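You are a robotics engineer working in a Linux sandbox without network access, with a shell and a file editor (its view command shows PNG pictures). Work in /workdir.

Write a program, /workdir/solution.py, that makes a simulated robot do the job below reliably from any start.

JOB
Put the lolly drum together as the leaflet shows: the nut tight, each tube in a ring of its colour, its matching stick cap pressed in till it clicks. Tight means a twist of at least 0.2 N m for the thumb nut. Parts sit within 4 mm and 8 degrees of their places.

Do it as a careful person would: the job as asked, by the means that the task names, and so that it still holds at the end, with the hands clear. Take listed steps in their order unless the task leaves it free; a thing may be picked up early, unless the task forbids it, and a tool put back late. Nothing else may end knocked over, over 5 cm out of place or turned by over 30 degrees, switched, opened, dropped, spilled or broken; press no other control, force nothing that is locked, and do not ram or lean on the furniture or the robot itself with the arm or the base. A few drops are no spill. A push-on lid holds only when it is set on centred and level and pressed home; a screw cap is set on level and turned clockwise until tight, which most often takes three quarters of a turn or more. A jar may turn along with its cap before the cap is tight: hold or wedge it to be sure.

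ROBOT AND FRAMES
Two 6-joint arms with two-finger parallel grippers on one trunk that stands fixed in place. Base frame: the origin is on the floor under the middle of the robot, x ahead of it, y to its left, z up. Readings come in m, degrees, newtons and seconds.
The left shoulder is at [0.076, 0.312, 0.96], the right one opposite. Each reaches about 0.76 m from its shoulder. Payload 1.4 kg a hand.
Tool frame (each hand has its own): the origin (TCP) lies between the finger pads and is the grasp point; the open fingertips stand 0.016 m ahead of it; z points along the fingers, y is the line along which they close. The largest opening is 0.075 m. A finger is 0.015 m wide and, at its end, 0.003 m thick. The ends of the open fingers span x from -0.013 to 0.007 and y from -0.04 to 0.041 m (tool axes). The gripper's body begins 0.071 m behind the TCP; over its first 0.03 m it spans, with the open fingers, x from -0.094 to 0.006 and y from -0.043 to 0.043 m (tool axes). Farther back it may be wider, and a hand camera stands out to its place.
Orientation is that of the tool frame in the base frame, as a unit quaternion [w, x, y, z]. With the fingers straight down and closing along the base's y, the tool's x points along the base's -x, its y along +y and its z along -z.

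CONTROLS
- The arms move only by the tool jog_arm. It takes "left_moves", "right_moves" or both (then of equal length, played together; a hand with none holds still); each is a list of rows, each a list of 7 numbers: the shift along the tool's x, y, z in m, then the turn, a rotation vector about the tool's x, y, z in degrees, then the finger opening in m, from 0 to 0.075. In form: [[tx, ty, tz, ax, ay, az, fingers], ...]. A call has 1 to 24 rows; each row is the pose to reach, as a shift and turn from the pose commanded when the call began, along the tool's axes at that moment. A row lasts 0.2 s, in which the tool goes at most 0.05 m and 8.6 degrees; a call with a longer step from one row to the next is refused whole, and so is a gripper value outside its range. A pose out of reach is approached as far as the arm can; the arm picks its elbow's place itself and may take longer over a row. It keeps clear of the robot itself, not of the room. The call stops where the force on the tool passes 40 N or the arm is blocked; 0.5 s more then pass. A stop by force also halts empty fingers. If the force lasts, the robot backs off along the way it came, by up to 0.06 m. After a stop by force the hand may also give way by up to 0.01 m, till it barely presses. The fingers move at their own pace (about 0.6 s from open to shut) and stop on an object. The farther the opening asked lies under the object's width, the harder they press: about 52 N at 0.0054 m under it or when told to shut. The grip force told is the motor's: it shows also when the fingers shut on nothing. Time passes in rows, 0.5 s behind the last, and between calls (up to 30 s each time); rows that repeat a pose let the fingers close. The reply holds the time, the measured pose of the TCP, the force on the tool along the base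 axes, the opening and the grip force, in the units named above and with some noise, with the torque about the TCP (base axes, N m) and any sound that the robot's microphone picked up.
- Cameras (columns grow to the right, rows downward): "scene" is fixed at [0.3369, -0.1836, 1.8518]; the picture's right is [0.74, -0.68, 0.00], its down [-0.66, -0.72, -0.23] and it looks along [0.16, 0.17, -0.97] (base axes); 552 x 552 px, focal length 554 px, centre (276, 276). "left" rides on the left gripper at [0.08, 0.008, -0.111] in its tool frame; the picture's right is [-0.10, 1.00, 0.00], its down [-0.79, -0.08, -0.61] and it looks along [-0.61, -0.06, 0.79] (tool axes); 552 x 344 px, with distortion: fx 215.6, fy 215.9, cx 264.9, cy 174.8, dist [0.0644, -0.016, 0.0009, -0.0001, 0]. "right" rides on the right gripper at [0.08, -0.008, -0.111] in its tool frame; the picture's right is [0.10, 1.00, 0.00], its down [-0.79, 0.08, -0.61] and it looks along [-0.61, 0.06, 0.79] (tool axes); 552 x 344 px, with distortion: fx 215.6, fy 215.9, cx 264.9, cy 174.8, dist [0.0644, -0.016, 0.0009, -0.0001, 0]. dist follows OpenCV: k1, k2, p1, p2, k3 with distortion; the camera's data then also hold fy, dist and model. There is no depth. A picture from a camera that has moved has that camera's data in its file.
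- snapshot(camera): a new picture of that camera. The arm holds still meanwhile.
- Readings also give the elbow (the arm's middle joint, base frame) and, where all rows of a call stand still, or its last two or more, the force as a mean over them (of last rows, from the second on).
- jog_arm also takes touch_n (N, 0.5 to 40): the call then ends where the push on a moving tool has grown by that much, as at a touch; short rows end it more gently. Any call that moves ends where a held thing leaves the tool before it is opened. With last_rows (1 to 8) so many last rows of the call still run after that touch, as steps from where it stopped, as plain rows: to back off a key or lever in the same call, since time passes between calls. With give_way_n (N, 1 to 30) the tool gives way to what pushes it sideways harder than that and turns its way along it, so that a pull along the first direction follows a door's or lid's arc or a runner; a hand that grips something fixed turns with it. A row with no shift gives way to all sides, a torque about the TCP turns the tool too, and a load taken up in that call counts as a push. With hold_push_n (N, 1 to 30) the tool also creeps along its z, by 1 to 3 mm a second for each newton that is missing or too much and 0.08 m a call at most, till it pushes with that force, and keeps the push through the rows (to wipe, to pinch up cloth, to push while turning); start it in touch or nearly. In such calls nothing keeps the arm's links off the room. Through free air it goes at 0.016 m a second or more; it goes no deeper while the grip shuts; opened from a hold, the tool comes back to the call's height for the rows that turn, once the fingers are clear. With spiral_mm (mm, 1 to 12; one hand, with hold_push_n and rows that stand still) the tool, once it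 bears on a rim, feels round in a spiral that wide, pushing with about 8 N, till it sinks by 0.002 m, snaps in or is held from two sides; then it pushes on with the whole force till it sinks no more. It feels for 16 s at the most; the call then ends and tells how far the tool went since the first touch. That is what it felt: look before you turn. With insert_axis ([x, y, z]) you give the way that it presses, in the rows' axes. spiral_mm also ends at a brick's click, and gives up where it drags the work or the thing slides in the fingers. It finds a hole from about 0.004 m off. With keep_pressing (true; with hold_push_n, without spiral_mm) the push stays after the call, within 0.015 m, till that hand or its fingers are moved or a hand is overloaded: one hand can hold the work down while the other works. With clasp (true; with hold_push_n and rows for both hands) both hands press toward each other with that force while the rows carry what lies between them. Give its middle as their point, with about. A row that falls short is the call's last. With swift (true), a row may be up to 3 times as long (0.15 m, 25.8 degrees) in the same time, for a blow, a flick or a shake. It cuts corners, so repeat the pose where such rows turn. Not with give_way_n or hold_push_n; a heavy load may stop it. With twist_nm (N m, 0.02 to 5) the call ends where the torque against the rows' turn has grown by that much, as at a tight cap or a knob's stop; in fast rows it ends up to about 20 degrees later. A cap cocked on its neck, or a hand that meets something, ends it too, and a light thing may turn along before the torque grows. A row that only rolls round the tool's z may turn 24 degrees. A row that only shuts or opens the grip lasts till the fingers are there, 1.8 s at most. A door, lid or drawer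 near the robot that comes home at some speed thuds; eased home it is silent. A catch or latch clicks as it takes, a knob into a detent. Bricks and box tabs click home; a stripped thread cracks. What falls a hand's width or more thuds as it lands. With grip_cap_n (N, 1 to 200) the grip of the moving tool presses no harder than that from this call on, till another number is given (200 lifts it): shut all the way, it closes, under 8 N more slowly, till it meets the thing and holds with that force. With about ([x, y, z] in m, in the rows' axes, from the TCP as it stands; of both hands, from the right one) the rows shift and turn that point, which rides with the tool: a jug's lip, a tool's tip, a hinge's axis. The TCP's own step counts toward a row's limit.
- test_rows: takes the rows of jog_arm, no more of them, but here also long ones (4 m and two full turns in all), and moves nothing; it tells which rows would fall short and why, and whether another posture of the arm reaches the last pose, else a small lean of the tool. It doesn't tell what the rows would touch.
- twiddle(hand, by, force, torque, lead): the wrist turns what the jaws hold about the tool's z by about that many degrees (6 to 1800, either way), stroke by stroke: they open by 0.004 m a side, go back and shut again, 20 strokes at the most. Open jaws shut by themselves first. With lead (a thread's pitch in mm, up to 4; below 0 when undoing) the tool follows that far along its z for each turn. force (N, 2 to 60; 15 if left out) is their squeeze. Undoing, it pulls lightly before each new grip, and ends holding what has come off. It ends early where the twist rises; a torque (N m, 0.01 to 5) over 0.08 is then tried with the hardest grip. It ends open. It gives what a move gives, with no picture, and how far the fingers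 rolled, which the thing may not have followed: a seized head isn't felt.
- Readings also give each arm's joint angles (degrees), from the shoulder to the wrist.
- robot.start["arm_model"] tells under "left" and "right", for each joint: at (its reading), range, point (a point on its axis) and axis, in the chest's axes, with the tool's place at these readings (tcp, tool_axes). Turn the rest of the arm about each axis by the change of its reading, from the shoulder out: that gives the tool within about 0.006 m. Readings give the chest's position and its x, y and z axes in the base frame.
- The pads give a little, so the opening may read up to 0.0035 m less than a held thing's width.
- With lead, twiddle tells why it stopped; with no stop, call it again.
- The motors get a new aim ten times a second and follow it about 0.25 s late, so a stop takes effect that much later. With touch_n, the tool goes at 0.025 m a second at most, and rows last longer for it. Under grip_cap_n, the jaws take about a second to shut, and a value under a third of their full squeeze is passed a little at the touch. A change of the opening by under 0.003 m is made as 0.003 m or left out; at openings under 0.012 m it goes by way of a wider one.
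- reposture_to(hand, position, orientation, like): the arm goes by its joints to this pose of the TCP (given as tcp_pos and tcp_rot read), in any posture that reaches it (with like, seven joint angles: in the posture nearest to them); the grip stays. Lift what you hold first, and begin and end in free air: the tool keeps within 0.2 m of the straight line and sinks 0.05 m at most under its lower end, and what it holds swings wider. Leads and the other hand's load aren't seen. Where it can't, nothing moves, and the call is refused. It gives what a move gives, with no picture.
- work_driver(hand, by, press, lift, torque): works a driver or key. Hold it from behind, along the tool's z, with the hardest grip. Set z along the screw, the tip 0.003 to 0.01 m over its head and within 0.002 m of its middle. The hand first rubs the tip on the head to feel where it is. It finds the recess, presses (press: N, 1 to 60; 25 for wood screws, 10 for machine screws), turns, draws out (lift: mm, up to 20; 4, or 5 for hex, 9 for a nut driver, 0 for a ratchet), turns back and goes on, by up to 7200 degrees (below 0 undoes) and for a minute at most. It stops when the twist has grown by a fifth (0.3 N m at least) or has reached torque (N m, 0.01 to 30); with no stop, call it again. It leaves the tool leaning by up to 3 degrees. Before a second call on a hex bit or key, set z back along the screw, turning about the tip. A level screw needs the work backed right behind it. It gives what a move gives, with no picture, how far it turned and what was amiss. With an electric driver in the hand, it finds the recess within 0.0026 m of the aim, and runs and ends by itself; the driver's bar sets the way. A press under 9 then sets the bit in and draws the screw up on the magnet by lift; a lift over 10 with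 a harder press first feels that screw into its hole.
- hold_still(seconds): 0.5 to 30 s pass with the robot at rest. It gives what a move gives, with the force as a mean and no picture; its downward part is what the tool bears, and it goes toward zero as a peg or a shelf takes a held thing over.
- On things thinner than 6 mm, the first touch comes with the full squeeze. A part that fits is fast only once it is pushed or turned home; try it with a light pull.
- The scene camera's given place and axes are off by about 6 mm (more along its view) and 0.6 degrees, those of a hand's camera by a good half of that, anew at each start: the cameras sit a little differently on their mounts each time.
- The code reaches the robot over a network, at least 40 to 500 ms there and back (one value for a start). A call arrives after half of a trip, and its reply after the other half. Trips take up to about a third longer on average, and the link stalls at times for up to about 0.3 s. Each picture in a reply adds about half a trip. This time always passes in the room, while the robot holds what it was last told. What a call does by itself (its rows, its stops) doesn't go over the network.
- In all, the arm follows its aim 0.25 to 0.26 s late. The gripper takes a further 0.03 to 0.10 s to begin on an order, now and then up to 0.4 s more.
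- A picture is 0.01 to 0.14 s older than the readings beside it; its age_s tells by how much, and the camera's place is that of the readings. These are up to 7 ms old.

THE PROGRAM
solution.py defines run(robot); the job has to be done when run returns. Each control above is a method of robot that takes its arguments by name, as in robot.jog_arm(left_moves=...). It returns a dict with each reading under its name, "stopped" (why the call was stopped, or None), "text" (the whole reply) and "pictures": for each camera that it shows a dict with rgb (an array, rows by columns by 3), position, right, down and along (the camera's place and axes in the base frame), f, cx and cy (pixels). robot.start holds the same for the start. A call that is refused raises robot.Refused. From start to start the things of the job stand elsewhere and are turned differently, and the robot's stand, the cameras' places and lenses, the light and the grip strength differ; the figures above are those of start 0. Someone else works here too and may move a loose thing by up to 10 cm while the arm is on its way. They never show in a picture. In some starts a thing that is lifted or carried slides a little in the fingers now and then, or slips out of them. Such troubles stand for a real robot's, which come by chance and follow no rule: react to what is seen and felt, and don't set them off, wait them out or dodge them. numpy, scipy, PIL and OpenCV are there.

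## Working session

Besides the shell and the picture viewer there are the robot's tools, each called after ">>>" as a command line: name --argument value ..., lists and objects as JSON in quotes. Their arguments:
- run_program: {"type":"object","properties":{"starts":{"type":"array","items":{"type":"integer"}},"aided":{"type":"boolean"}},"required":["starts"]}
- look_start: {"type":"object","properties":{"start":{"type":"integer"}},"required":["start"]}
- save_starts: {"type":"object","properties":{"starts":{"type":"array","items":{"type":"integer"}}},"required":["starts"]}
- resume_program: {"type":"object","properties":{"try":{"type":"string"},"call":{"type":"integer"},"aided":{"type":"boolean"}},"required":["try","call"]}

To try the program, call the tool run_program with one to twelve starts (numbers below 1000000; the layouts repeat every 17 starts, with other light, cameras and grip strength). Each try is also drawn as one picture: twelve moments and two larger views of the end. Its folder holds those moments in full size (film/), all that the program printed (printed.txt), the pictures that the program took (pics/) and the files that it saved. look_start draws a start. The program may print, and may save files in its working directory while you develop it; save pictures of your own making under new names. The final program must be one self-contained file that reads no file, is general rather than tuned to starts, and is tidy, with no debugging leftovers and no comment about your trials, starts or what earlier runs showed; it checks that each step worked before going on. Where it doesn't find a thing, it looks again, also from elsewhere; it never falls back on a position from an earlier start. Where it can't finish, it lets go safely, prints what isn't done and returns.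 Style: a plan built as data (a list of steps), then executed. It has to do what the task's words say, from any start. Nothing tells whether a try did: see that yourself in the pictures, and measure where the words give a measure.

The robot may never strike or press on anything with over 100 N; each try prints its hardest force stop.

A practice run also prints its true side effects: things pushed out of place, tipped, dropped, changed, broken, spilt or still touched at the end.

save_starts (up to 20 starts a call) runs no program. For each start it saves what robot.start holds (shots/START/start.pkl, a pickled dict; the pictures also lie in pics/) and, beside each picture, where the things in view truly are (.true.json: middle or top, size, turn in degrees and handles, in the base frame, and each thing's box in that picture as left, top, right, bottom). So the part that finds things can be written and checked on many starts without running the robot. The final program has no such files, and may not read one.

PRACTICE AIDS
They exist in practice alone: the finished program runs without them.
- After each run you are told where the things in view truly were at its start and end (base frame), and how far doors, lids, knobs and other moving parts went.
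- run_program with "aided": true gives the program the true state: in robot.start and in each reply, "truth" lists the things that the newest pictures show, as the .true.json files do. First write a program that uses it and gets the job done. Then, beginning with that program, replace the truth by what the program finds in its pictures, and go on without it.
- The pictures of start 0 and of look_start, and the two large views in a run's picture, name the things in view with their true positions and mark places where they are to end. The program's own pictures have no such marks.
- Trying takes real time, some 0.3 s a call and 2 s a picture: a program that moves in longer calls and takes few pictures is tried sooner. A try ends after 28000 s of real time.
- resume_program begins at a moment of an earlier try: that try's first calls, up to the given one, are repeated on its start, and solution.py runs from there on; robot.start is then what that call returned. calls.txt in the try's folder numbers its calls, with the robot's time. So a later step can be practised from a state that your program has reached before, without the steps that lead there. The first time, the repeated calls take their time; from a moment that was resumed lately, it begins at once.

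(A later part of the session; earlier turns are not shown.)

```bash
cd /workdir && cat dev/b_parts.py dev/c_arm.py
```

```text
# ---------------------------------------------------------------- parts (origin: middle of the foot)

TABLE = 0.72
DRUM_RADIUS, RIM, STUD_TOP = 0.0974, 0.0923, 0.134
PLATE_TOP, HUB_TOP = 0.004, 0.028
TUBE_LENGTH, COLLAR = 0.092, 0.0714
CAP_LENGTH, FLANGE, PLUG = 0.083, 0.0525, 0.0454
NUT_HEIGHT = 0.016
SKIN = 1e-4
MIDDLE = np.zeros(3)

RINGS = [(0.066 * level(60 * k), COLOURS[k % 3]) for k in range(6)]
TUBE_SLOTS = [np.array([(k % 3 - 1) * 0.064, (0.5 - k // 3) * 0.064, 0.008]) for k in range(6)]
CAP_SLOTS = [np.array([(k % 3 - 1) * 0.054, (0.5 - k // 3) * 0.056, 0.010]) for k in range(6)]

DRUM = [(0, 0, DRUM_RADIUS, RIM - 0.003, RIM, 'shiny'), (0, 0, 0.0908, RIM, RIM + SKIN, 'inside'),
        (0, 0, 0.0032, 0.121, STUD_TOP, 'stud')]
PLATE = [(0, 0, 0.097, PLATE_TOP - SKIN, PLATE_TOP, 'steel'), (0, 0, 0.019, PLATE_TOP, HUB_TOP, 'hub'),
         (0, 0, 0.0043, HUB_TOP, HUB_TOP + SKIN, 'bore')]
PLATE += [(*spot[:2], radius, PLATE_TOP, PLATE_TOP + k * SKIN, paint) for spot, colour in RINGS
          for k, radius, paint in ((1, 0.0235, colour), (2, 0.0153, 'hole'))]
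NUT = [(0, 0, 0.015, 0.007, NUT_HEIGHT, 'dark'), (0, 0, 0.0042, NUT_HEIGHT, NUT_HEIGHT + SKIN, 'bore'),
       (0, 0, 0.01, 0, 0.007, 'blind')]


def tube(colour, foot=MIDDLE, sunk=0.0):
    """A tube's pieces, without the length that is sunk in a hole."""
    x, y, z = foot
    pieces = [(x, y, 0.017, z + COLLAR, z + TUBE_LENGTH, colour), (x, y, 0.013, z + max(sunk, 0.004), z + COLLAR, 'steel tube'),
              (x, y, 0.01015, z + TUBE_LENGTH, z + TUBE_LENGTH + SKIN, 'bore')]
    return pieces if sunk else pieces + [(x, y, 0.0095, z, z + 0.004, 'steel tube')]


def cap(colour, foot=MIDDLE, sunk=0.0):
    """A cap's pieces, without the length that is sunk in a hole."""
    x, y, z = foot
    pieces = [(x, y, 0.0152, z + FLANGE, z + FLANGE + 0.0038, colour), (x, y, 0.0062, z + FLANGE + 0.0038, z + CAP_LENGTH, colour)]
    return pieces if sunk else pieces + [(x, y, 0.0086, z + PLUG, z + FLANGE, colour), (x, y, 0.0028, z, z + PLUG, colour)]


def circle(middle, radius, count=24):
    return np.asarray(middle) + radius * np.array([level(a) for a in np.arange(count) * 360 / count])


def colour_at(view, middle, radius):
    """The paint of a level ring, and how much of it shows."""
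    amounts = [view.paint(colour, circle(middle, radius)).mean() for colour in COLOURS]
    return COLOURS[int(np.argmax(amounts))], max(amounts)


def label_yaw(view, drum):
    """The drum's yaw from its two blue labels, whose middles lie across the key of the post."""
    turns = np.arange(-180, 180, 0.25)
    ring = circle((0, 0, 0), 1.0, len(turns)) @ rot_z(-180).T
    pixels = view.project(drum.at(0.093 * ring[:, None] + np.outer(np.arange(0.032, 0.069, 0.003), UP)))
    shown = view.shows(pixels) & (ring @ ((view.p - drum.p) @ drum.R) > 0.123)[:, None]
    blue = np.sum(view.sample(view.maps['blue'], pixels) * shown, 1) / np.maximum(shown.sum(1), 1)
    evidence = (shown.sum(1) > 4) * (blue - 0.35)
    yaws = np.arange(-90, 90, 0.25)
    scores = (np.abs(wrap(turns - yaws[:, None] - 90, 180)) < 60) @ evidence
    if scores.max() < 8:
        raise Trouble("the drum's label does not show")
    return drum.yaw + yaws[scores.argmax()]


# Things are found from above by circles (paint, middle, radius, weight) at one height.
DRUM_MARKS = [('steel', MIDDLE, 0.094, 0.5), ('steel', MIDDLE, 0.06, 0.5), ('table', MIDDLE, 0.08, -1), ('steel', MIDDLE, 0.108, -0.5),
              ('painted', MIDDLE, 0.066, -1), ('bright', MIDDLE, 0.094, 1), ('bright', MIDDLE, 0.102, -1)]
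NUT_MARKS = [('table', MIDDLE, 0.024, 1), ('table', MIDDLE, 0.008, -1), ('painted', MIDDLE, 0.008, -1),
             ('bright', MIDDLE, 0.024, 1), ('bright', MIDDLE, 0.009, -1)]
RING_MARK = ((0.0195, 1), (0.006, -0.5), (0.031, -0.5))
TUBE_MARK = ((0.0135, 1), (0.003, -0.33), (0.025, -0.67))
CAP_MARK = ((0.011, 0.5), (0.003, 0.5), (0.023, -1))


def marks(spots, mark):
    return [(paint, spot, radius, weight / len(spots)) for spot, paint in spots for radius, weight in mark]


def search(view, marks, height, taken=(), yaws=(0.0,), zone=((0.37, 0.80), (-0.45, 0.50)), cell=0.002):
    """The best place on the table for a pattern, outside the circles taken: middle, yaw and score."""
    border = int(0.12 / cell)
    x, y = np.meshgrid(*(np.arange(low - border * cell, high + border * cell, cell) for low, high in zone), indexing='ij')
    pixels = view.project(np.stack([x, y, np.full_like(x, TABLE + height)], -1))
    shown, rings = view.shows(pixels), {}
    for paint, radius in {(mark[0], mark[2]) for mark in marks}:
        span = np.arange(-int(radius / cell) - 2, int(radius / cell) + 3)
        kernel = ramp(np.abs(np.hypot(*np.meshgrid(span, span)) - radius / cell), 1.5, 0.5)
        rings[paint, radius] = cv2.filter2D(view.sample(view.maps[paint], pixels) * shown, -1, kernel / kernel.sum())
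    x, y = x[border:-border, border:-border], y[border:-border, border:-border]
    barred = sum((np.hypot(x - p[0], y - p[1]) < radius for p, radius in taken), np.zeros(x.shape, np.float32))
    best = (None, 0.0, -np.inf)
    for yaw in yaws:
        score = -9 * barred
        for paint, middle, radius, weight in marks:
            i, j = border + np.rint(rot_z(yaw) @ middle / cell).astype(int)[:2]
            score += weight * rings[paint, radius][i:i + x.shape[0], j:j + x.shape[1]]
        if score.max() > best[2]:
            best = (np.array([x.flat[score.argmax()], y.flat[score.argmax()], TABLE]), yaw, score.max())
    return best
# ---------------------------------------------------------------- arms

SHOULDER, UPPER_ARM, FOREARM, FOREARM_BEND = 0.02, 0.264, 0.2522, 0.2402
WRIST, HAND, CRANK = 0.074, 0.1662, 0.044
STIFFNESS = np.array([80.0, 80.0, 80.0, 20.0, 10.0, 10.0])
STICTION = np.radians([0.2, 0.85, 0.4, 0.35, 0.3, 0.2])
JERKINESS = np.radians([0.08, 0.12, 0.25, 0.18, 0.15, 0.12])
WIDEST = 0.075
TCP = np.zeros(3)

# The rim of a finger as its camera sees it, round the tip (tool x, outward from the opening, tool z).
FINGER = np.array([(-22.5, 1, -4.3), (-18.8, 1, 1.7), (-14.8, 1, 7.7), (-10.5, 1, 11.2), (-7.6, 1, 14.3), (-4.6, 1, 15.9),
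                   (-0.3, 1, 16.1), (4.7, 1, 15.7), (7.7, 1.7, 9.2), (7.7, 2.5, 5.0), (7.7, 3.1, 1.6), (7.7, 3.9, -2.8),
                   (7.7, 5, -8.0), (7.7, 6, -13.9), (7.7, 8.7, -21.0), (7.7, 11.8, -29.0)]) / 1000
FINGER_ROOT = np.array([(8, 27, -72), (8, 1, -72), (-90, 1, -72)]) / 1000

# Balls (tool x, y, z and radius) that enclose the camera, the gripper's body and the roots of the fingers.
HAND_BALLS = np.array([(80, 0, -111, 20), (45, 0, -130, 20), (-20, 0, -100, 28), (-5, 45, -70, 16), (-5, -45, -70, 16),
                       (-75, 30, -80, 20), (-75, -30, -80, 20), (-44, 0, -170, 40)]) / 1000
FINGER_BALLS = np.array([(0, 2, 8, 8), (0, 5, -20, 9), (-28, 3, -20, 9), (-5, 10, -45, 13), (-50, 5, -45, 11)]) / 1000


def tip_depth(tilt):
    """How far the fingertips reach below the TCP."""
    return float(np.max((FINGER[:, 0] - 0.0017) * np.sin(np.radians(tilt)) + FINGER[:, 2] * np.cos(np.radians(tilt))))


def clearance(p, R, opening, posts):
    """How far the hand in a pose keeps from upright cylinders (x, y, radius, top)."""
    fingers = FINGER_BALLS + (0, opening / 2, 0, 0)
    balls = np.vstack([HAND_BALLS, fingers, fingers * (1, -1, 1, 1)])
    middles = p + balls[:, :3] @ R.T
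    across = np.linalg.norm(middles[:, None, :2] - posts[:, :2], axis=2) - posts[:, 2]
    above = middles[:, 2:] - posts[:, 3]
    gap = np.hypot(np.maximum(across, 0), np.maximum(above, 0)) + np.minimum(np.maximum(across, above), 0)
    return float(np.min(gap - balls[:, 3:]))


class Arm:
    """One arm, steered in joint space so that its stiction and sag can be made up for."""

    def __init__(self, robot, side):
        self.robot, self.side = robot, side
        self.sign = 1 if side == 'left' else -1
        axis = robot.start['arm_model'][side]['point']
        self.base = np.array(robot.start['chest position']) + (axis[0][0], axis[0][1], axis[1][2])
        self.heard = ''
        self.read(robot.start)
        self.aim = self.q.copy()
        self.grip = min(self.opening, WIDEST)
        self.lag = np.stack([np.zeros(6), STICTION], 1)
        self.lag_doubt = np.tile(np.diag(np.radians([0.2, 0.12]) ** 2), (6, 1, 1))
        self.droop = np.eye(3)
        self.mount = None
        self.load, self.weight = None, 0.0

    # Kinematics.

    def forward(self, q):
        swing, shoulder, elbow, pitch, yaw, roll = q
        out = level(np.degrees(swing))
        fore, lean = shoulder + elbow - FOREARM_BEND, np.pi - shoulder - elbow - pitch
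        link, x0 = np.sin(lean) * out - np.cos(lean) * UP, -np.cos(lean) * out - np.sin(lean) * UP
        z = np.cos(yaw) * link + np.sin(yaw) * cross(UP, out)
        x = np.cos(roll) * x0 + np.sin(roll) * cross(z, x0)
        p = (self.base + out * (SHOULDER + UPPER_ARM * np.sin(shoulder) + FOREARM * np.sin(fore))
             + UP * (UPPER_ARM * np.cos(shoulder) + FOREARM * np.cos(fore)) + WRIST * link + HAND * z + CRANK * x)
        return p, np.column_stack([x, cross(z, x), z])

    def inverse(self, p, R):
        """Joint angles for a pose, and the distance from shoulder to wrist."""
        x, z = R[:, 0], R[:, 2]
        w = p - CRANK * x - HAND * z - self.base
        swing = np.arctan2(w[1], w[0])
        out = level(np.degrees(swing))
        lean = np.arctan2(z @ out, -z[2])
        a, b = w @ out - WRIST * np.sin(lean) - SHOULDER, w[2] + WRIST * np.cos(lean)
        bend = np.arccos(np.clip((a * a + b * b - UPPER_ARM ** 2 - FOREARM ** 2) / (2 * UPPER_ARM * FOREARM), -1, 0.875))
        shoulder = np.arctan2(a, b) - np.arctan2(FOREARM * np.sin(bend), UPPER_ARM + FOREARM * np.cos(bend))
        elbow = bend + FOREARM_BEND
        x0 = -np.cos(lean) * out - np.sin(lean) * UP
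        return np.array([swing, shoulder, elbow, np.pi - lean - shoulder - elbow, np.arcsin(z @ cross(UP, out)),
                         np.arctan2(x @ cross(z, x0), x @ x0)]), np.hypot(a, b)

    def jacobian(self, q, point=TCP):
        p, R = self.forward(q)
        moved = [self.forward(q + e) for e in 1e-5 * np.eye(6)]
        return np.array([[*(a + B @ point - p - R @ point), *rotvec(B @ R.T)] for a, B in moved]).T / 1e-5

    def lean(self, p):
        """The turn from the tool's orientation as read to its true one, with the tool at p."""
        swing = rot_z(bearing(p - self.base))
        return swing @ self.droop @ swing.T

    def reaches(self, p, R, stretch=0.492):
        q, length = self.inverse(p, self.lean(p).T @ R)
        return 0.2 < length < stretch and np.all(np.abs(q[3:]) < np.radians([84, 80, 110]))

    # Readings.

    def read(self, reply):
        """Take the readings over; the finer TCP reading refines the joint angles."""
        side, sign = self.side, self.sign
        j = np.radians(reply[side + '_joint angles'])
        q = np.array([-sign * j[0], j[1], j[3], j[4], sign * (j[5] - np.pi / 2), -sign * j[6]])
        self.q = q + np.linalg.pinv(self.jacobian(q)[:3]) @ (reply[side + '_tcp_pos'] - self.forward(q)[0])
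        self.p, self.R_read = self.forward(self.q)
        self.opening = reply[side + '_opening']
        self.force, self.torque = np.array(reply[side + '_contact_force']), np.array(reply[side + '_wrist_torque'])
        self.heard += str(reply.get('heard') or '')
        self.reply = reply

    @property
    def R(self):
        return self.lean(self.p) @ self.R_read

    def at(self, point):
        return self.p + self.R @ point

    def local(self, point):
        return (point - self.p) @ self.R

    def placed(self, held):
        """A body given in tool axes, in base axes."""
        return Body(held.pieces, self.at(held.p), self.R @ held.R)

    def hold(self, body):
        """Take note that a body rides with the tool."""
        self.load = Body(body.pieces, self.local(body.p), self.R.T @ body.R)

    def slant(self):
        """The tool's tilt at which its load stands upright."""
        return np.degrees(np.arctan2(-self.load.R[0, 2], -self.load.R[2, 2]))

    # The hand's camera.

    def finger_rims(self, points=FINGER):
        return [self.p + ((points + (0, self.opening / 2, 0)) * (1, side, 1)) @ self.R.T for side in (-1, 1)]

    def view(self):
        """A picture from the hand, placed by the corrected pose, with the fingers masked."""
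        view = View(self.robot.snapshot(camera=self.side)['pictures'][self.side])
        lean = self.lean(self.p)
        view.p, view.R = self.p + lean @ (view.p - self.p), lean @ view.R
        if self.mount is None:
            self.mount = self.find_mount(view)
        view.p = view.p + self.R @ self.mount
        for rim in self.finger_rims(np.vstack([FINGER, FINGER_ROOT])):
            cv2.fillPoly(view.hidden, [np.rint(view.project(rim)).astype(np.int32)], 1.0)
        view.hidden[int(view.project(self.at((0, 0, -0.068))[None])[0, 1]):] = 1.0
        view.hidden = cv2.dilate(view.hidden, np.ones((7, 7), np.uint8))
        return view

    def find_mount(self, view):
        """How far the camera sits off its given place (tool axes), from where the open fingers show."""
        rims, normals = self.finger_rims(), []
        for rim in rims:
            pixels = view.project(rim)
            along = np.gradient(pixels, axis=0)
            normal = along[:, ::-1] * (1, -1) / np.linalg.norm(along, axis=1, keepdims=True)
            normals.append(normal * np.sign(np.sum(normal * (pixels - pixels.mean(0)))))
        rims, normals, best = np.vstack(rims), np.vstack(normals), np.zeros(3)
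        for step, gap in ((0.0016, 2.0), (0.0004, 1.2), (0.0001, 1.0)):
            line = np.arange(-7, 8) * step
            shifts = best + np.stack(np.meshgrid(line, line, line), -1).reshape(-1, 3)
            pixels = view.project(rims - (shifts @ self.R.T)[:, None])
            inside, outside = (view.sample(view.maps['bright'], pixels + s * gap * normals) for s in (-1, 1))
            score = np.mean((outside - inside) / (0.1 + outside[len(shifts) // 2] + inside[len(shifts) // 2]), 1)
            best = shifts[score.argmax()]
        if score.max() < 0.1:
            raise Trouble(f'the {self.side} camera does not show its fingers')
        return best

    def level_by(self, view, body, *more):
        """Learn how the tool leans from a body that stands level; the view and the bodies turn along."""
        turn, swing = between(body.R[:, 2], UP), rot_z(bearing(self.p - self.base))
        self.droop = swing.T @ turn @ swing @ self.droop
        for thing in (view, body, *more):
            thing.p, thing.R = self.p + turn @ (thing.p - self.p), turn @ thing.R

    # Motion.

    def split(self, start, end):
        """Joint aims from start to end, each within a row's length of the one before."""
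        (a, A), (b, B) = self.forward(start), self.forward(end)
        if np.linalg.norm(b - a) < 0.047 and np.linalg.norm(rotvec(A.T @ B)) < 0.145:
            return [end]
        return self.split(start, (start + end) / 2) + self.split((start + end) / 2, end)

    def send(self, aims, grips=None, **options):
        """Play joint aims as rows; False if the robot stopped early."""
        grips = [self.grip] * len(aims) if grips is None else grips
        rows, last = [], self.aim
        for aim, grip in zip(aims, grips):
            rows += [(step, grip) for step in self.split(last, aim)]
            last = aim
        for first in range(0, len(rows), 24):
            p, R = self.forward(self.aim)
            poses = [(*self.forward(aim), grip) for aim, grip in rows[first:first + 24]]
            moves = [[float(v) for v in (*((a - p) @ R), *np.degrees(rotvec(R.T @ B)), grip)] for a, B, grip in poses]
            self.read(self.robot.jog_arm(**{self.side + '_moves': moves}, **options))
            self.aim, self.grip = rows[first:first + 24][-1]
            if self.reply['stopped']:
                self.aim = self.q.copy()
                self.lag_doubt[:, 0, 0] += np.radians(0.3) ** 2
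                return False
        return True

    def follow(self, path, free=True, pull=None, **options):
        """Go through joint angles: moving joints lead by their sag and stiction, the others by their sag alone."""
        aims, last, way = [], self.q, np.zeros(6)
        for q in path:
            moving = np.abs(q - last) > np.radians(0.025)
            way, last = np.where(moving, np.sign(q - last), way), np.where(moving, q, last)
            aims.append(q + self.lag[:, 0] + way * self.lag[:, 1])
            if pull is not None:
                aims[-1] += min(len(aims) / min(len(path), 3), 1) * pull @ self.jacobian(q)[:3] / STIFFNESS
        done = self.send(aims + aims[-1:], **options)
        if done and free:
            for j in np.flatnonzero(way):
                h, doubt = np.array([1.0, way[j]]), self.lag_doubt[j] + np.diag(np.radians([0.04, 0.01]) ** 2)
                gain = doubt @ h / (h @ doubt @ h + JERKINESS[j] ** 2)
                self.lag[j] += gain * np.clip(self.aim[j] - self.q[j] - h @ self.lag[j], -0.06, 0.06)
                self.lag[j, 1] = np.clip(self.lag[j, 1], 0.3 * STICTION[j], 2.5 * STICTION[j])
                self.lag_doubt[j] = doubt - np.outer(gain, h @ doubt)
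        return done

    def line(self, poses, pace):
        """Joint angles along straight lines through poses, easing in and out."""
        poses = [(self.p, self.R_read)] + [(p, self.lean(p).T @ R) for p, R in poses]
        legs = [(a, A, b - a, rotvec(A.T @ B)) for (a, A), (b, B) in zip(poses, poses[1:])]
        ends = np.cumsum([0] + [max(np.linalg.norm(d), np.linalg.norm(w) * 0.3, 1e-6) for _, _, d, w in legs])
        count = int(min(1.6 * ends[-1] / pace, ends[-1] / pace + 2)) + 1
        steps, path = np.cumsum([min(k + 1, count - k, 3) for k in range(count)]), []
        for s in ends[-1] * steps / steps[-1]:
            k = min(np.searchsorted(ends, s) - 1, len(legs) - 1)
            (a, A, d, w), part = legs[k], (s - ends[k]) / (ends[k + 1] - ends[k])
            path.append(self.inverse(a + part * d, A @ rot(part * w))[0])
        return path

    def move(self, p, R=None, via=(), pace=0.03, **options):
        return self.follow(self.line([*via, (p, self.R if R is None else R)], pace), **options)

    def travel(self, p, R, height):
        """Up to a height, across, and down to a pose."""
        over = [np.array([*spot[:2], max(spot[2], height)]) for spot in (self.p, p)]
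        if not self.move(p, R, via=[(over[0], self.R), (over[1], R)]):
            raise Trouble(f'the {self.side} arm met something on its way')

    def settle(self, goal, point=TCP, across=0.001, height=0.002, tries=8):
        """Bring a point that rides with the tool to the goal, with the shoulder and wrist joints alone."""
        for _ in range(tries):
            miss = goal - self.at(point)
            if flat(miss) < across and abs(miss[2]) < height:
                return True
            J, step = self.jacobian(self.q, point)[:3], np.zeros(6)
            step[[3, 4]] = np.linalg.solve(J[:2, [3, 4]], miss[:2])
            if abs(miss[2] - J[2] @ step) > 0.7 * height:
                step[[1, 3, 4]] = np.linalg.solve(J[:, [1, 3, 4]], miss)
            step[np.linalg.norm(J * step, axis=0) < 0.4 * across] = 0.0
            if np.abs(step).max() > np.radians(1.5):
                self.move(self.p + miss, pace=0.01)
            else:
                self.follow([self.q + step])
        return False

    def reach(self, goal, R, point=TCP, via=(), pace=0.03, **tolerances):
        self.move(goal - R @ point, R, via, pace)
        return self.settle(goal, point, **tolerances)

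    def sinking(self, point):
        """The way that a point goes for each metre that the shoulder alone lets it down."""
        way = self.jacobian(self.q, point)[:3, 1]
        return way / -way[2]

    def lower(self, depth, point):
        """Let a point down with the shoulder alone, which moves smoothly; gives how far it sank."""
        start, turn = self.at(point)[2], -depth / self.jacobian(self.q, point)[2, 1]
        self.follow([self.q + turn * part * np.eye(6)[1] for part in np.linspace(0, 1, int(depth / 0.003) + 2)[1:]], free=False)
        note('lowered', mm(depth), mm(start - self.at(point)[2]), self.force)  #DEV
        return start - self.at(point)[2]

    def relax(self):
        """Stop pushing: aim where the joints stand."""
        self.send([(self.aim + self.q + self.lag[:, 0]) / 2, self.q + self.lag[:, 0]])

    def carry(self, weight):
        """Allow for the weight (N) that the tool bears from now on."""
        sag, self.weight = self.jacobian(self.q)[2] * (weight - self.weight) / STIFFNESS, weight
        self.lag[:, 0] += sag
        self.lag_doubt[:, 0, 0] += (sag / 2) ** 2

    def bear(self, force, rows=4, point=TCP):
        """Push with a force (base axes) from where the tool stands."""
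        give = self.jacobian(self.q, point)[:3].T @ force / STIFFNESS
        aim = self.q + self.lag[:, 0] + give + np.clip(give, -self.lag[:, 1], self.lag[:, 1])
        return self.send([self.aim + (aim - self.aim) * k / rows for k in range(1, rows + 1)] + [aim] * 2)

    def fingers(self, opening, rows=1, **options):
        return self.send([self.aim] * rows, [opening] * rows, **options)
```

```bash
cd /workdir && sed -n 1,260p dev/d_job.py
```

```text
# ---------------------------------------------------------------- the job

CLEAR = 0.96
HALF_TURN = np.arange(-180, 0, 3.0)
WIDE = dict(slide=60, reaches=(10, 8, 6, 4, 2.5, 2))
UPRIGHT = dict(tilt=0.3, yaw=0.01)
TUBE_SEAT = PLATE_TOP - COLLAR
CAP_SEAT = TUBE_SEAT + TUBE_LENGTH - 0.0513
STUD_TIP = (STUD_TOP - RIM) * UP
TIGHT = 0.42

# Where a part is set down anew after it has caught, in units of the step.
DITHER = [np.zeros(3), np.zeros(3)] + [level(135 * k) * (1 + k // 4 * 0.6) for k in range(16)]

# The two kinds of part that stand in racks.
KINDS = {
    'tubes': dict(make=tube, slots=TUBE_SLOTS, sunk=0.034, length=TUBE_LENGTH, grip=TUBE_LENGTH - 0.004, width=0.032, opening=0.052,
                  mark=TUBE_MARK, mark_height=0.1, mark_radius=0.0135, half=(0.0975, 0.065), block=0.0423, hole=0.0137, seat=TUBE_SEAT),
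    'caps': dict(make=cap, slots=CAP_SLOTS, sunk=0.045, length=CAP_LENGTH, grip=CAP_LENGTH - 0.007, width=0.011, opening=0.036,
                 mark=CAP_MARK, mark_height=0.067, mark_radius=0.011, half=(0.08, 0.052), block=0.056, hole=0.0036, seat=CAP_SEAT)}


class Job:
    """What is known of the things on the table, and the steps of the work."""

    def __init__(self, robot):
        self.robot = robot
        self.left, self.right = Arm(robot, 'left'), Arm(robot, 'right')
        self.things = {}
        self.stock = {}
        self.filled = {'tubes': set(), 'caps': set()}
        self.done = set()

    # Finding things.

    def park(self, arm):
        """Take a hand out of the way; one that holds a part stays over the table."""
        spot = np.array([0.24, 0.52 * arm.sign, 0.99] if arm.load is None else [0.45, 0.44 * arm.sign, 0.99])
        if flat(arm.p - spot) > 0.03:
            arm.travel(spot, attitude(30 * arm.sign, 0 if arm.load is None else arm.slant()), 0.99)

    def survey(self):
        """With the arms out of the way, find all things in the scene camera's picture."""
        self.park(self.left)
        self.park(self.right)
        view = View(self.robot.snapshot(camera='scene')['pictures']['scene'])
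        taken = []

        def find(name, pieces, pattern, height, least, radius, yaws=(0.0,)):
            p, yaw, score = search(view, pattern, height, [(spot, r + radius) for spot, r in taken], yaws)
            note('survey', name, mm(p), yaw, round(score, 2))  #DEV
            if score < least:
                raise Trouble(f'the {name} cannot be found')
            taken.append((p, radius))
            self.things[name] = Body(pieces, p, rot_z(yaw))
        if 'plate' in self.done:
            find('plate', PLATE, marks(RINGS, RING_MARK), RIM + PLATE_TOP, 0.3, 0.09, self.things['plate'].yaw + 90 + HALF_TURN)
            self.things['plate'].p += RIM * UP
        else:
            find('drum', DRUM, DRUM_MARKS, RIM, 0.6, 0.09)
            if self.left.load is None:
                find('plate', PLATE, marks(RINGS, RING_MARK), PLATE_TOP, 0.4, 0.09, HALF_TURN)
        for name, kind in KINDS.items():
            slots, mark, height = kind['slots'], kind['mark'], kind['mark_height']
            if name not in self.stock:
                find(name, [], marks([(slot, 'painted') for slot in slots], mark), height, 0.2, 0.055, HALF_TURN)
                rack = self.things[name]
                colours = [colour_at(view, rack.at((*slot[:2], height)), kind['mark_radius'])[0] for slot in slots]
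                note(name, colours)  #DEV
                if sorted(colours) != sorted(2 * COLOURS):
                    raise Trouble(f'the colours of the {name} cannot be told')
                self.stock[name] = dict(enumerate(colours))
            elif self.stock[name]:
                spots = [(slots[k], colour) for k, colour in self.stock[name].items()]
                find(name, [], marks(spots, mark), height, 0.2, 0.055, self.things[name].yaw + np.arange(-45, 46, 3.0))
        if 'nut' not in self.done and self.left.load is None:
            find('nut', NUT, NUT_MARKS, NUT_HEIGHT, 0.6, 0.012)

    def rack(self, name, but=None):
        """The parts that stand in a rack and its empty holes, as one body."""
        kind, rack, pieces = KINDS[name], self.things[name], []
        for k, slot in enumerate(kind['slots']):
            if k not in self.stock[name]:
                pieces.append((*slot[:2], kind['hole'], kind['block'] - SKIN, kind['block'], 'bore'))
            elif k != but:
                pieces += kind['make'](self.stock[name][k], slot, kind['sunk'])
        return Body(pieces, rack.p, rack.R)

    def seated(self, name, ring):
        """A tube or cap as it sits in its ring."""
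        spot, colour = RINGS[ring]
        kind = KINDS[name]
        return Body(kind['make'](colour, sunk=COLLAR - SKIN), self.things['plate'].at(spot + kind['seat'] * UP))

    def assembly(self, but=None):
        """The plate with all that is mounted on it, as one body."""
        pieces = PLATE + [(0, 0, 0.015, HUB_TOP, HUB_TOP + NUT_HEIGHT + 0.005, 'blind')] * ('nut' in self.done)
        for name, kind in KINDS.items():
            for ring in self.filled[name]:
                if (name, ring) != but:
                    pieces = pieces + kind['make'](RINGS[ring][1], RINGS[ring][0] + kind['seat'] * UP, COLLAR - SKIN)
        return Body(pieces, self.things['plate'].p, self.things['plate'].R)

    def posts(self, but=()):
        """Upright cylinders (x, y, radius, top) round the things on the table."""
        drum = self.things['plate' if 'plate' in self.done else 'drum'].p
        found = [(*drum[:2], DRUM_RADIUS, TABLE + RIM + PLATE_TOP), (*drum[:2], 0.019, TABLE + 0.137)]
        for name, kind in KINDS.items():
            for k, slot in enumerate(kind['slots']):
                spot = self.things[name].at(slot)
                found.append((*spot[:2], 0.04, TABLE + kind['block']))
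                if k in self.stock[name] and (name, k) not in but:
                    found.append((*spot[:2], 0.017, TABLE + slot[2] + kind['length']))
            for ring in self.filled[name]:
                spot = self.things['plate'].at(RINGS[ring][0])
                found.append((*spot[:2], 0.017, TABLE + RIM + kind['seat'] + kind['length']))
        return np.array(found)

    def choose(self, arm, spot, opening, tilts, but=(), also=lambda heading, tilt: True):
        """The heading and tilt with which a hand best works at a spot: steep, roomy and within reach."""
        ahead, posts, options = bearing(spot - arm.base), self.posts(but), []
        posts = posts[np.hypot(*(posts[:, :2] - spot[:2]).T) > 0.01]
        for tilt in tilts:
            for heading in ahead + np.arange(-90, 91, 7.5):
                R = attitude(heading, tilt)
                if arm.reaches(spot, R, stretch=0.5):
                    strained = not (arm.reaches(spot + 0.04 * UP, R) and also(heading, tilt))
                    lack = max(0.015 - clearance(spot, R, opening, posts), 0.0)
                    options.append((tilt + 0.1 * abs(heading - ahead) + 1500 * lack + 60 * strained, heading, tilt, lack))
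        if not options:
            raise Trouble(f'the {arm.side} arm cannot reach')
        note('choose', arm.side, mm(spot), np.round(min(options), 3), 'ahead', round(ahead))  #DEV
        return min(options)[1:3]

    def sight_plate(self, arm, slide=20):
        """Find the plate on the drum; gives the picture."""
        view, plate = arm.view(), self.assembly()
        held = [] if arm.load is None else [arm.placed(arm.load)]
        guesses = [Body(plate.pieces, plate.p, rot_z(turn) @ plate.R) for turn in (0, -16, 16, -32, -48, -64)]
        plate = locate(view, guesses, held, 0.55, slide=slide, reaches=(8, 6, 4, 2.5, 2))
        arm.level_by(view, plate)
        self.things['plate'] = Body(PLATE, plate.p, plate.R)
        return view

    def sight_load(self, arm, view):
        """Find what the hand holds, which may have slid down or turned in the fingers."""
        held = arm.placed(arm.load)
        found = locate(view, [held], [self.assembly()], 0.35, slide=10, shift=(0.0004, 0.002, 0.006), tilt=1.5, yaw=0.01,
                       pivot=(arm.p - held.p) @ held.R[:, 2])
        note('in hand', mm(arm.local(found.p) - arm.load.p), round(found.tilt, 1))  #DEV
        return found

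    # Handling.

    def grasp(self, arm, body, grip, R, width, others=(), **options):
        """From just above a thing, come down on it by sight and shut the fingers with the TCP at grip."""
        arm.move(body.p + grip + 0.022 * UP, R, pace=0.02)
        view = arm.view()
        body = locate(view, [body], others, 0.35, slide=12, **options)
        if 'tilt' not in options:
            arm.level_by(view, body)
        arm.reach(body.p + grip, R, pace=0.008, across=0.0015, height=0.0015)
        arm.fingers(0.0)
        note('shut', mm(arm.p - body.p - grip), arm.opening, arm.force)  #DEV
        if abs(arm.opening - width) > 0.004:
            raise Trouble('the fingers did not close on the part')
        arm.hold(body.moved(-arm.R[:, 1] * arm.local(body.p + grip)[1]))

    @staticmethod
    def lift(arm, height):
        if not arm.move(arm.p + height * UP, pace=0.012):
            raise Trouble('the part did not come up with the hand')

    @staticmethod
    def let_go(arm, opening, rise=0.05):
        arm.load = None
        arm.carry(0.0)
        arm.relax()
        arm.fingers(opening)
        arm.move(arm.p + rise * UP, pace=0.02)

    def sight_both(self, arm, slide=12):
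        """Find the plate and the held part in one picture; gives the picture and the part."""
        view = self.sight_plate(arm, slide)
        return view, self.sight_load(arm, view)

    def hover(self, arm, held, spot, lead, across, via=()):
        """Take the held part upright to where its axis, at the height of lead, will sink onto a spot of the plate."""
        point, goal = arm.local(held.at(lead * UP)), self.things['plate'].at(spot)
        R = between(held.R[:, 2], UP) @ arm.R
        arm.reach(goal - 0.005 * arm.sinking(point), R, point, [(goal + rise * UP - R @ point, R) for rise in via],
                  0.02 if via else 0.01, across=across, height=0.002)

    def approach(self, arm, spot, R):
        """Bring the foot of the held part by sight to just over a spot of the plate."""
        arm.travel(self.things['plate'].at(spot + 0.04 * UP) + 0.035 * R[:, 0] * (1, 1, 0) - R @ arm.load.p, R, CLEAR)
        self.hover(arm, self.sight_both(arm, 60)[1], spot, 0.0, 0.002, [0.035])

    def line_up(self, arm, spot, lead, leeway):
        """Look and correct till the held part hovers true; gives the picture and the part as last seen."""
        for nudges in range(5):
            view, held = self.sight_both(arm)
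            point = arm.local(held.at(lead * UP))
            off = arm.at(point) - self.things['plate'].at(spot)
            note('off', mm(off), mm(off + off[2] * arm.sinking(point))[:2], self.robot.near(held))  #DEV
            if nudges == 4 or flat(off + off[2] * arm.sinking(point)) < leeway and 0.001 < off[2] < 0.012:
                return view, held
            self.hover(arm, held, spot, lead, 0.7 * leeway)

    def insert(self, arm, spot, depth, leeway):
        """Lower the held part till its foot is by depth past a spot of the plate; gives the part as last seen."""
        for shift in DITHER[:8]:
            _, held = self.line_up(arm, spot + (0.0004 + leeway) * shift, 0.0, leeway)
            arm.lower(held.p[2] - self.things['plate'].at(spot)[2] + depth + 0.004, arm.local(held.p))
            view, held = self.sight_both(arm)
            off, ray = held.p - self.things['plate'].at(spot), held.p - view.p
            note('landed', mm(off), self.robot.near(held))  #DEV
            if off[2] < -depth / 2 and flat(off) < leeway + 0.002:
                return held
            # The part rests on a rim, so its height is known, and with that its distance from the camera.
            arm.load = arm.load.moved(np.clip(-off[2] / ray[2] * ray * (1, 1, 0), -0.001, 0.001) @ arm.R)
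            arm.move(arm.p + (0.005 - off[2]) * UP, pace=0.005, free=False)
        raise Trouble('the part does not go in')

    def recover(self):
        """After a mishap: keep what is still held, free the hands otherwise, and look over the table."""
        for arm in (self.left, self.right):
            if arm.load is None or arm.opening < 0.005:
                if arm.grip < 0.01:
                    self.let_go(arm, min(arm.opening + 0.02, WIDEST), 0.03)
        self.survey()

    # The plate.

    def watch_drum(self):
        """Set the right camera beside the drum and find the drum with its yaw."""
        arm, drum = self.right, self.things['drum']
        heading = bearing(drum.p - arm.base) + 30
        spot, arm.grip = drum.p + 0.21 * UP - 0.15 * level(heading), WIDEST
        if flat(arm.p - spot) > 0.04:
            arm.travel(spot, attitude(heading, 36), CLEAR)
        view = arm.view()
        drum = locate(view, [drum], least=0.35, yaw=0.01, **WIDE)
        drum = fit(view, drum, yaw=0.01)
        arm.level_by(view, drum)
        drum.R = rot_z(label_yaw(view, drum))
        self.things['drum'] = drum
        return drum

    def take_plate(self):
        arm, plate, drum = self.left, self.things['plate'], self.watch_drum()
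        grip, turn = (HUB_TOP - 0.004) * UP, wrap(drum.yaw - plate.yaw, 180)
        heading, tilt = self.choose(arm, plate.p + grip, 0.06, range(24, 56, 2),
                                    also=lambda h, t: arm.reaches(drum.p + grip + (STUD_TOP + 0.02) * UP, attitude(h + turn, t)))
        R, arm.grip = attitude(heading, tilt), WIDEST
        arm.travel(plate.p + grip + 0.065 * UP - 0.02 * level(heading), R, CLEAR)
        view = arm.view()
        plate = locate(view, [plate], least=0.6, **WIDE)
        arm.level_by(view, plate)
        arm.grip = 0.06
```

```bash
cd /workdir && sed -n 261,500p dev/d_job.py; cat dev/z_dev.py dev/e11.py
```

```text
        self.grasp(arm, plate, grip, R, 0.038)
        arm.carry(3.0)
        self.lift(arm, 0.03)

    def fit_plate(self):
        arm = self.left
        if arm.load is None:
            self.take_plate()
        drum, held = self.watch_drum(), arm.load
        R = rot_z(wrap(drum.yaw - arm.placed(held).yaw, 180)) @ between(arm.placed(held).R[:, 2], UP) @ arm.R
        arm.travel(drum.at((0, 0, STUD_TOP + 0.025)) - R @ held.p, R, TABLE + STUD_TOP + 0.055)
        seen, slide, catches, nudges = arm.placed(held), 40, 0, 0
        for _ in range(40):
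            seen = locate(self.right.view(), [seen], least=0.45, slide=slide, reaches=(8, 6, 4, 2.5, 2))
            off = seen.p - drum.at((0, 0, RIM))
            if off[2] < 0.004 and flat(off) < 0.005:
                note('plate off', mm(off), 'seated')  #DEV
                break
            # On its way down the plate meets the stud's tip, then the mouth of its own bore meets it, then the key.
            meets, below, leeway = next(stage for stage in ((0.0417, 0.031, 0.0015), (0.0257, 0.015, 0.0007), (0.012, -0.004, 0.004))
                                        if off[2] > stage[1] + 0.004 or stage[1] < 0)
            keyed, sinking = below < 0, arm.sinking(held.p)
            miss = off - (0 if keyed else 0.001) * DITHER[catches] - meets * UP
            twist = rot_z(seen.yaw + wrap(drum.yaw - seen.yaw, 180) + 3 * keyed * DITHER[catches][0]) @ seen.R.T
            note('plate off', mm(off), mm(miss + miss[2] * sinking)[:2], np.degrees(rotvec(twist)), catches)  #DEV
            before, slide = arm.placed(held), 12
            aligned = flat(miss + miss[2] * sinking) < leeway and np.linalg.norm(rotvec(twist)) < np.radians(2.5)
            if nudges < 3 and not (aligned and 0.0015 < miss[2] < 0.009):
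                arm.reach(before.p - miss - 0.004 * sinking, twist @ arm.R, held.p, pace=0.01,
                          across=0.7 * leeway, height=0.002, tries=2 if keyed else 6)
                nudges += 1
            else:
                passed = arm.lower(off[2] - below + 0.002, held.p) > off[2] - below - 0.004
                catches, nudges = 0 if passed else min(catches + 1, len(DITHER) - 1), 0
            if arm.opening < 0.02:
                raise Trouble('the plate has left the hand')
            after = arm.placed(held)
            seen = Body(PLATE, seen.p + after.p - before.p, after.R @ before.R.T @ seen.R)
        else:
            raise Trouble('the plate does not go down over the post')
        self.things['plate'] = Body(PLATE, arm.placed(held).p, rot_z(seen.yaw))
        self.let_go(arm, 0.06)
        self.done.add('plate')
        self.park(self.right)

    # The nut.

    def berth(self):
        """Where the drum is best worked on: near both arms, and reached without touching a rack."""
        start = self.things['plate'].p
        ends = np.array([(x, y, start[2]) for x in np.arange(0.47, 0.6, 0.005) for y in np.arange(-0.06, 0.16, 0.005)])
        paths = start + np.linspace(0.3, 1, 9)[:, None, None] * (ends - start)
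        cost = np.max([np.hypot(*(ends - arm.base)[:, :2].T) for arm in (self.left, self.right)], 0)
        for name, kind in KINDS.items():
            outside = np.maximum(np.abs((paths - self.things[name].p) @ self.things[name].R)[..., :2] - kind['half'], 0)
            cost += 6 * np.maximum(DRUM_RADIUS + 0.02 - np.linalg.norm(outside, axis=2).min(0), 0)
        return ends[cost.argmin()]

    def take_nut(self):
        arm, nut = self.left, self.things['nut']
        stud = self.berth() + STUD_TIP + 0.02 * level(0)
        heading, tilt = self.choose(arm, nut.p + 0.018 * UP, 0.05, range(10, 56, 2),
                                    also=lambda h, t: arm.reaches(stud + 0.05 * UP, attitude(bearing(stud - arm.base), t)))
        R, grip, arm.grip = attitude(heading, tilt), (tip_depth(tilt) + 0.004) * UP - 0.003 * level(heading), 0.05
        arm.travel(nut.p + grip + 0.065 * UP - 0.02 * level(heading), R, CLEAR)
        nut = locate(arm.view(), [nut], least=0.35, **WIDE, **UPRIGHT)
        self.grasp(arm, nut, grip, R, 0.029, **UPRIGHT)
        self.lift(arm, 0.02)

    def pull_drum(self):
        arm, plate = self.right, self.things['plate']
        if flat(self.berth() - plate.p) < 0.02:
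            return
        self.park(self.left)
        heading, tilt = self.choose(arm, plate.at(0.03 * UP), 0.06, range(16, 56, 2))
        R, arm.grip = attitude(heading, tilt), 0.06
        arm.travel(plate.at(0.08 * UP) - 0.02 * level(heading), R, CLEAR)
        self.sight_plate(arm, 60)
        plate = self.things['plate']
        shift = self.berth() - plate.p
        arm.reach(plate.at((PLATE_TOP + tip_depth(tilt) + 0.006) * UP), R, via=[(plate.at(0.06 * UP), R)], pace=0.01, across=0.002)
        arm.fingers(0.0)
        note('hub', arm.opening)  #DEV
        if abs(arm.opening - 0.038) > 0.004:
            raise Trouble('the fingers did not close on the hub')
        start, goal = arm.p.copy(), arm.p + shift * (1 + 0.01 / flat(shift))
        for force in (10.0, 13.0, 16.0):
            way = (goal - arm.p) * (1, 1, 0)
            if way @ shift < 0.012 * flat(shift):
                break
            arm.move(goal, R, pace=0.012, free=False, pull=force * way / flat(way))
            note('pulled', mm(arm.p - goal), arm.force, np.degrees(rotvec(arm.R @ R.T)))  #DEV
        self.things['plate'] = plate.moved((arm.p - start) * (1, 1, 0))
        self.let_go(arm, 0.06, 0.06)
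        self.sight_plate(arm, 40)

    def start_nut(self):
        arm = self.left
        if arm.load is None:
            self.take_nut()
        self.park(self.right)
        heading, tilt = self.choose(arm, self.things['plate'].at(STUD_TIP + 0.02 * UP), 0.05, [arm.slant()])
        self.approach(arm, STUD_TIP, attitude(heading, tilt))
        self.insert(arm, STUD_TIP, 0.007, 0.0007)
        self.done.add('nut')
        self.let_go(arm, 0.05, 0.02)

    def sweep(self, spot):
        """The tilt and the headings, clockwise, of a long stroke round a spot."""
        arm, options = self.left, []
        ahead = bearing(spot - arm.base)
        for tilt in range(8, 50, 2):
            ends = []
            for way in (1, -1):
                turn = 0
                while turn < 80 and all(arm.reaches(spot + rise * UP, attitude(ahead + way * (turn + 5), tilt)) for rise in (0, 0.015)):
                    turn += 5
                ends.append(ahead + way * turn)
            options.append((ends[0] - ends[1] - 1.5 * tilt, tilt, *ends))
        note('sweep', np.round(max(options)))  #DEV
        return max(options)[1:]

    def nut_gap(self, slide):
        """How far the nut stands above the hub."""
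        view = self.sight_plate(self.left, slide)
        hub = self.things['plate'].at(HUB_TOP * UP)
        nut = locate(view, [Body(NUT, hub + 0.003 * UP)], least=0.25, shift=(0.0005, 0.0005, 0.004), **UPRIGHT)
        note('nut gap', mm(nut.p - hub), round(self.things['plate'].yaw, 1), self.robot.true('nut'), self.robot.true('lolly drum'))  #DEV
        return nut.p[2] - hub[2]

    def tighten_nut(self):
        arm = self.left
        tilt, first, last = self.sweep(self.things['plate'].at((HUB_TOP + 0.022) * UP))
        arm.grip = 0.05
        arm.travel(self.things['plate'].at((HUB_TOP + 0.055) * UP), attitude(first, tilt), 0.9)
        gap, headings = self.nut_gap(60), np.linspace(first, last, 11)
        knurl = attitude(0, tilt).T @ np.array([0.003, 0, -0.008])
        for stroke in range(30):
            spot = self.things['plate'].at((HUB_TOP + max(gap, 0.0) + tip_depth(tilt) - 0.004) * UP)
            poses = [(spot - attitude(h, tilt) @ knurl, attitude(h, tilt)) for h in headings]
            arm.reach(spot, poses[0][1], knurl, pace=0.015, across=0.002, height=0.0015)
            arm.fingers(0.0)
            o = arm.opening  #DEV
            span = 10 if gap > 0.001 else 2
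            for k in range(1, 11, span):
                arm.move(*poses[k + span - 1], via=poses[k:k + span - 1], pace=0.04, free=False)
                note('stroke', stroke, o, mm(arm.at(knurl) - spot), np.degrees(rotvec(arm.R @ poses[k + span - 1][1].T)), arm.force, arm.torque * 100)  #DEV
                twist = arm.torque[2]
                if twist > TIGHT or arm.opening < 0.02:
                    break
            arm.relax()
            arm.fingers(0.05)
            back = [pose for pose, h in zip(poses, headings) if wrap(h - bearing(-arm.R[:, 0])) > 5][::-1] or poses[:1]
            arm.move(*back[-1], via=back[:-1], pace=0.04)
            gap = self.nut_gap(15)
            if twist > TIGHT and gap < 0.002:
                break
        else:
            raise Trouble('the nut does not get tight')
        arm.move(arm.p + 0.04 * UP)

    # Tubes and caps.

    def fetch(self, arm, name, colour, seat):
        """Take a part of this colour from its rack, held so that it can go to its seat."""
        kind, rack = KINDS[name], self.rack(name)
        slots = [k for k, paint in self.stock[name].items() if paint == colour]
        if not slots:
            raise Trouble(f'none of the {colour} {name} is left')
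        slot = min(slots, key=lambda k: flat(rack.at(kind['slots'][k]) - arm.base))
        top, goal = rack.at(kind['slots'][slot]) + kind['grip'] * UP, seat + kind['grip'] * UP
        ahead = bearing(top - arm.base)
        _, tilt = self.choose(arm, goal, kind['opening'], range(14, 56, 2), also=lambda h, t: (
            arm.reaches(goal + 0.085 * UP, attitude(h, t)) and arm.reaches(top + 0.07 * UP, attitude(ahead, t))))
        heading, _ = self.choose(arm, top, kind['opening'], [tilt], [(name, slot)])
        R, grip, arm.grip = attitude(heading, tilt), kind['grip'] * UP - 0.002 * level(heading), kind['opening']
        arm.travel(top + 0.06 * UP - 0.01 * level(heading), R, CLEAR)
        view = arm.view()
        many = name == 'tubes' or len(self.stock[name]) > 3
        rack = locate(view, [rack], least=0.35, **WIDE, **({} if many else dict(tilt=0.3, yaw=2.0)))
        if many:
            arm.level_by(view, rack)
        self.things[name] = rack
        part = Body(kind['make'](colour, sunk=kind['sunk']), rack.at(kind['slots'][slot]))
        self.grasp(arm, part, grip, R, kind['width'], [self.rack(name, slot)], shift=(0.001, 0.004, 0.003), **UPRIGHT)
        arm.load.pieces = kind['make'](colour)
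        self.lift(arm, kind['sunk'] + 0.015)
        del self.stock[name][slot]

    def bring(self, arm, name, height):
        """Carry a part to a height over the farthest ring that lacks one; gives the ring."""
        rings = [k for k in (self.filled['tubes'] if name == 'caps' else range(6)) if k not in self.filled[name]
                 and (arm.load is None or RINGS[k][1] == arm.load.pieces[0][5])]
        if not rings:
            raise Trouble('no ring is ready for it')
        ring = max(rings, key=lambda k: flat(self.things['plate'].at(RINGS[k][0]) - arm.base))
        kind, seat = KINDS[name], self.seated(name, ring).p
        self.park(self.left if arm is self.right else self.right)
        if arm.load is None:
            self.fetch(arm, name, RINGS[ring][1], seat)
        heading, tilt = self.choose(arm, seat + kind['grip'] * UP, kind['opening'], [arm.slant()])
        self.approach(arm, RINGS[ring][0] + height * UP, attitude(heading, tilt))
        return ring

    def set_tube(self):
        arm = self.right
        ring = self.bring(arm, 'tubes', PLATE_TOP)
        foot = arm.local(self.insert(arm, RINGS[ring][0] + PLATE_TOP * UP, 0.012, 0.0025).p)
        seat = self.seated('tubes', ring).p
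        arm.move(seat + 0.001 * UP - arm.R @ foot, pace=0.015, free=False)
        note('down', mm(arm.at(foot) - seat), arm.force)  #DEV
        self.let_go(arm, KINDS['tubes']['opening'])
        self.filled['tubes'].add(ring)
        view = self.sight_plate(arm)
        found = locate(view, [self.seated('tubes', ring)], [self.assembly(('tubes', ring))], 0.35, shift=(0.001, 0.002, 0.004), **UPRIGHT)
        note('tube sits', mm(found.p - self.seated('tubes', ring).p))  #DEV

    def press_cap(self):
        arm, height = self.left, TUBE_SEAT + TUBE_LENGTH
        ring = self.bring(arm, 'caps', height)
        view, held = self.line_up(arm, RINGS[ring][0] + height * UP, 0.0, 0.003)
        found = locate(view, [self.seated('tubes', ring)], [held, self.assembly(('tubes', ring))], 0.3, shift=(0.001, 0.001, 0.0003), **UPRIGHT)
        mouth = (found.at(TUBE_LENGTH * UP) - self.things['plate'].p) @ self.things['plate'].R
        note('mouth', mm(mouth - RINGS[ring][0]))  #DEV
        self.hover(arm, held, mouth, PLUG, 0.001)
        _, held = self.line_up(arm, mouth, PLUG, 0.0012)
        plug, mouth = arm.local(held.at(PLUG * UP)), self.things['plate'].at(mouth)
        arm.lower(arm.at(plug)[2] - mouth[2] + 0.006, plug)
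        arm.load, arm.heard = None, ''
        for force in (8, 12, 16, 19, 22, 25, 28, 12, 20, 26, 32):
            arm.bear(-force * UP, point=plug)
            note('pressed', force, mm(arm.at(plug) - mouth), arm.force)  #DEV
            if 'snap' in arm.heard:
                break
        self.let_go(arm, KINDS['caps']['opening'], 0.035)
        self.filled['caps'].add(ring)
        view = self.sight_plate(arm)
        found = locate(view, [self.seated('caps', ring)], [self.assembly(('caps', ring))], 0.3, shift=(0.001, 0.002, 0.005), **UPRIGHT)
        note('cap sits', mm(found.p - self.seated('caps', ring).p), self.robot.near(found))  #DEV
import pickle as _pk
np.set_printoptions(precision=1, suppress=True, linewidth=220)
_N = [0, 0, 0]
_PICS = []
def mm(v): return (np.asarray(v) * 1e3).round(1)
def note(*a):
    with open('log.txt', 'a') as f: print('[%d %ds]' % (_N[0], _N[2]), *a, file=f)
class Spy:
    def __init__(s, robot): s.r = robot; s.start = robot.start; s.Refused = robot.Refused; s.truth = robot.start.get('truth')
    def __getattr__(s, name):
        def call(**kw):
            _N[0] += 1; r = getattr(s.r, name)(**kw)
            _N[2] = r.get('t', _N[2])
            if r.get('truth'): s.truth = r['truth']
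            if r.get('stopped'): note('STOP', r['stopped'])
            extra = {k: v for k, v in r.items() if not k.startswith(('left', 'right', 'chest', 'pictures', 'text', 'truth', 'stopped')) and k != 't' and v and 'stops so far' not in k and 'joints allow' not in k}
            if extra: note('EXTRA', extra)
            if name == 'snapshot': _PICS.append(r['pictures'][kw['camera']])
            return r
        return call
    def true(s, name):
        return [(t['centre'], t['yaw'], t['tilt']) for t in s.truth or [] if name in t['name']]
    def near(s, body):
        if not s.truth: return ''
        name = {'dark': 'nut'}.get(body.pieces[0][5], body.pieces[0][5] + (' lolly tube' if body.pieces[0][2] > .016 else ' stick'))
        L = s.true(name)
        if not L: return ''
        c, _, tilt = min(L, key=lambda t: flat(np.array(t[0]) - body.p)); P = s.true('plate')
        if not P: return ('T', mm(c).tolist(), tilt)
        d = np.array(c) - P[0][0]
        if name != 'nut': d = min((d - rot_z(P[0][1]) @ r for r, _ in RINGS), key=flat)
        return 'T %s tilt %s' % (mm(d), tilt)
_fit = fit
def fit(view, body, others=(), **kw):
    out = _fit(view, body, others, **kw)
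    _N[1] += 1
    _pk.dump(dict(pic=_PICS[-1], p=view.p.copy(), R=view.R.copy(), hidden=view.hidden > 0.5, body=(body.pieces, body.p.copy(), body.R.copy()), out=(out.p.copy(), out.R.copy()),
                  others=[(o.pieces, o.p.copy(), o.R.copy()) for o in others], kw=kw), open('fit_%03d_%03d.pkl' % (_N[1], _N[0]), 'wb'))
    note('fit', _N[1], body.pieces[0][5], len(body.pieces), 'seen', out.seen, 'sup %.2f' % out.support, 'moved', mm(out.p - body.p), 'turn', np.degrees(rotvec(out.R @ body.R.T)))
    return out

def save_state(job, tag):
    arms = (job.left, job.right); robot = job.robot
    job.robot = job.left.robot = job.right.robot = None
    keep = [a.reply for a in arms]
    for a in arms: a.reply = {k: v for k, v in a.reply.items() if k not in ('pictures', 'truth')}
    def pack(o):
        if isinstance(o, Body): return ('B', o.pieces, o.p, o.R)
        if isinstance(o, Arm): return ('A', o.side, pack(o.__dict__))
        if isinstance(o, dict): return {k: pack(v) for k, v in o.items()}
        if isinstance(o, list): return [pack(v) for v in o]
        return o
    _pk.dump((pack(job.__dict__), list(_N)), open('state_%s.pkl' % tag, 'wb'))
    job.robot = job.left.robot = job.right.robot = robot
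    note('STATE', tag)
def load_state(robot, path):
    def un(o):
        if isinstance(o, tuple) and o and isinstance(o[0], str) and o[0] == 'B': return Body(*o[1:])
        if isinstance(o, tuple) and o and isinstance(o[0], str) and o[0] == 'A':
            a = Arm.__new__(Arm); a.weight = 0.0; a.__dict__.update(un(o[2])); a.robot = robot; return a
        if isinstance(o, dict): return {k: un(v) for k, v in o.items()}
        if isinstance(o, list): return [un(v) for v in o]
        return o
    d, n = _pk.load(open(path, 'rb')); _N[:] = n
    job = Job.__new__(Job); job.__dict__.update(un(d)); job.robot = robot
    return job
def run(robot):
    robot = Spy(robot); job = Job(robot)
    steps = [Job.survey, Job.fit_plate, Job.take_nut, Job.pull_drum, Job.start_nut, Job.tighten_nut] + [Job.set_tube] * 6 + [Job.press_cap] * 6
    for k, step in enumerate(steps):
        for attempt in range(3):
            note('=====', k, step.__name__, attempt)
            try:
                if attempt: job.recover()
                step(job); break
            except (Trouble, robot.Refused) as e:
                note('TROUBLE', e); print(k, step.__name__, e); robot.snapshot(camera='scene')
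        else:
            break
        save_state(job, str(k))
    job.park(job.left); job.park(job.right); robot.snapshot(camera='scene')
```

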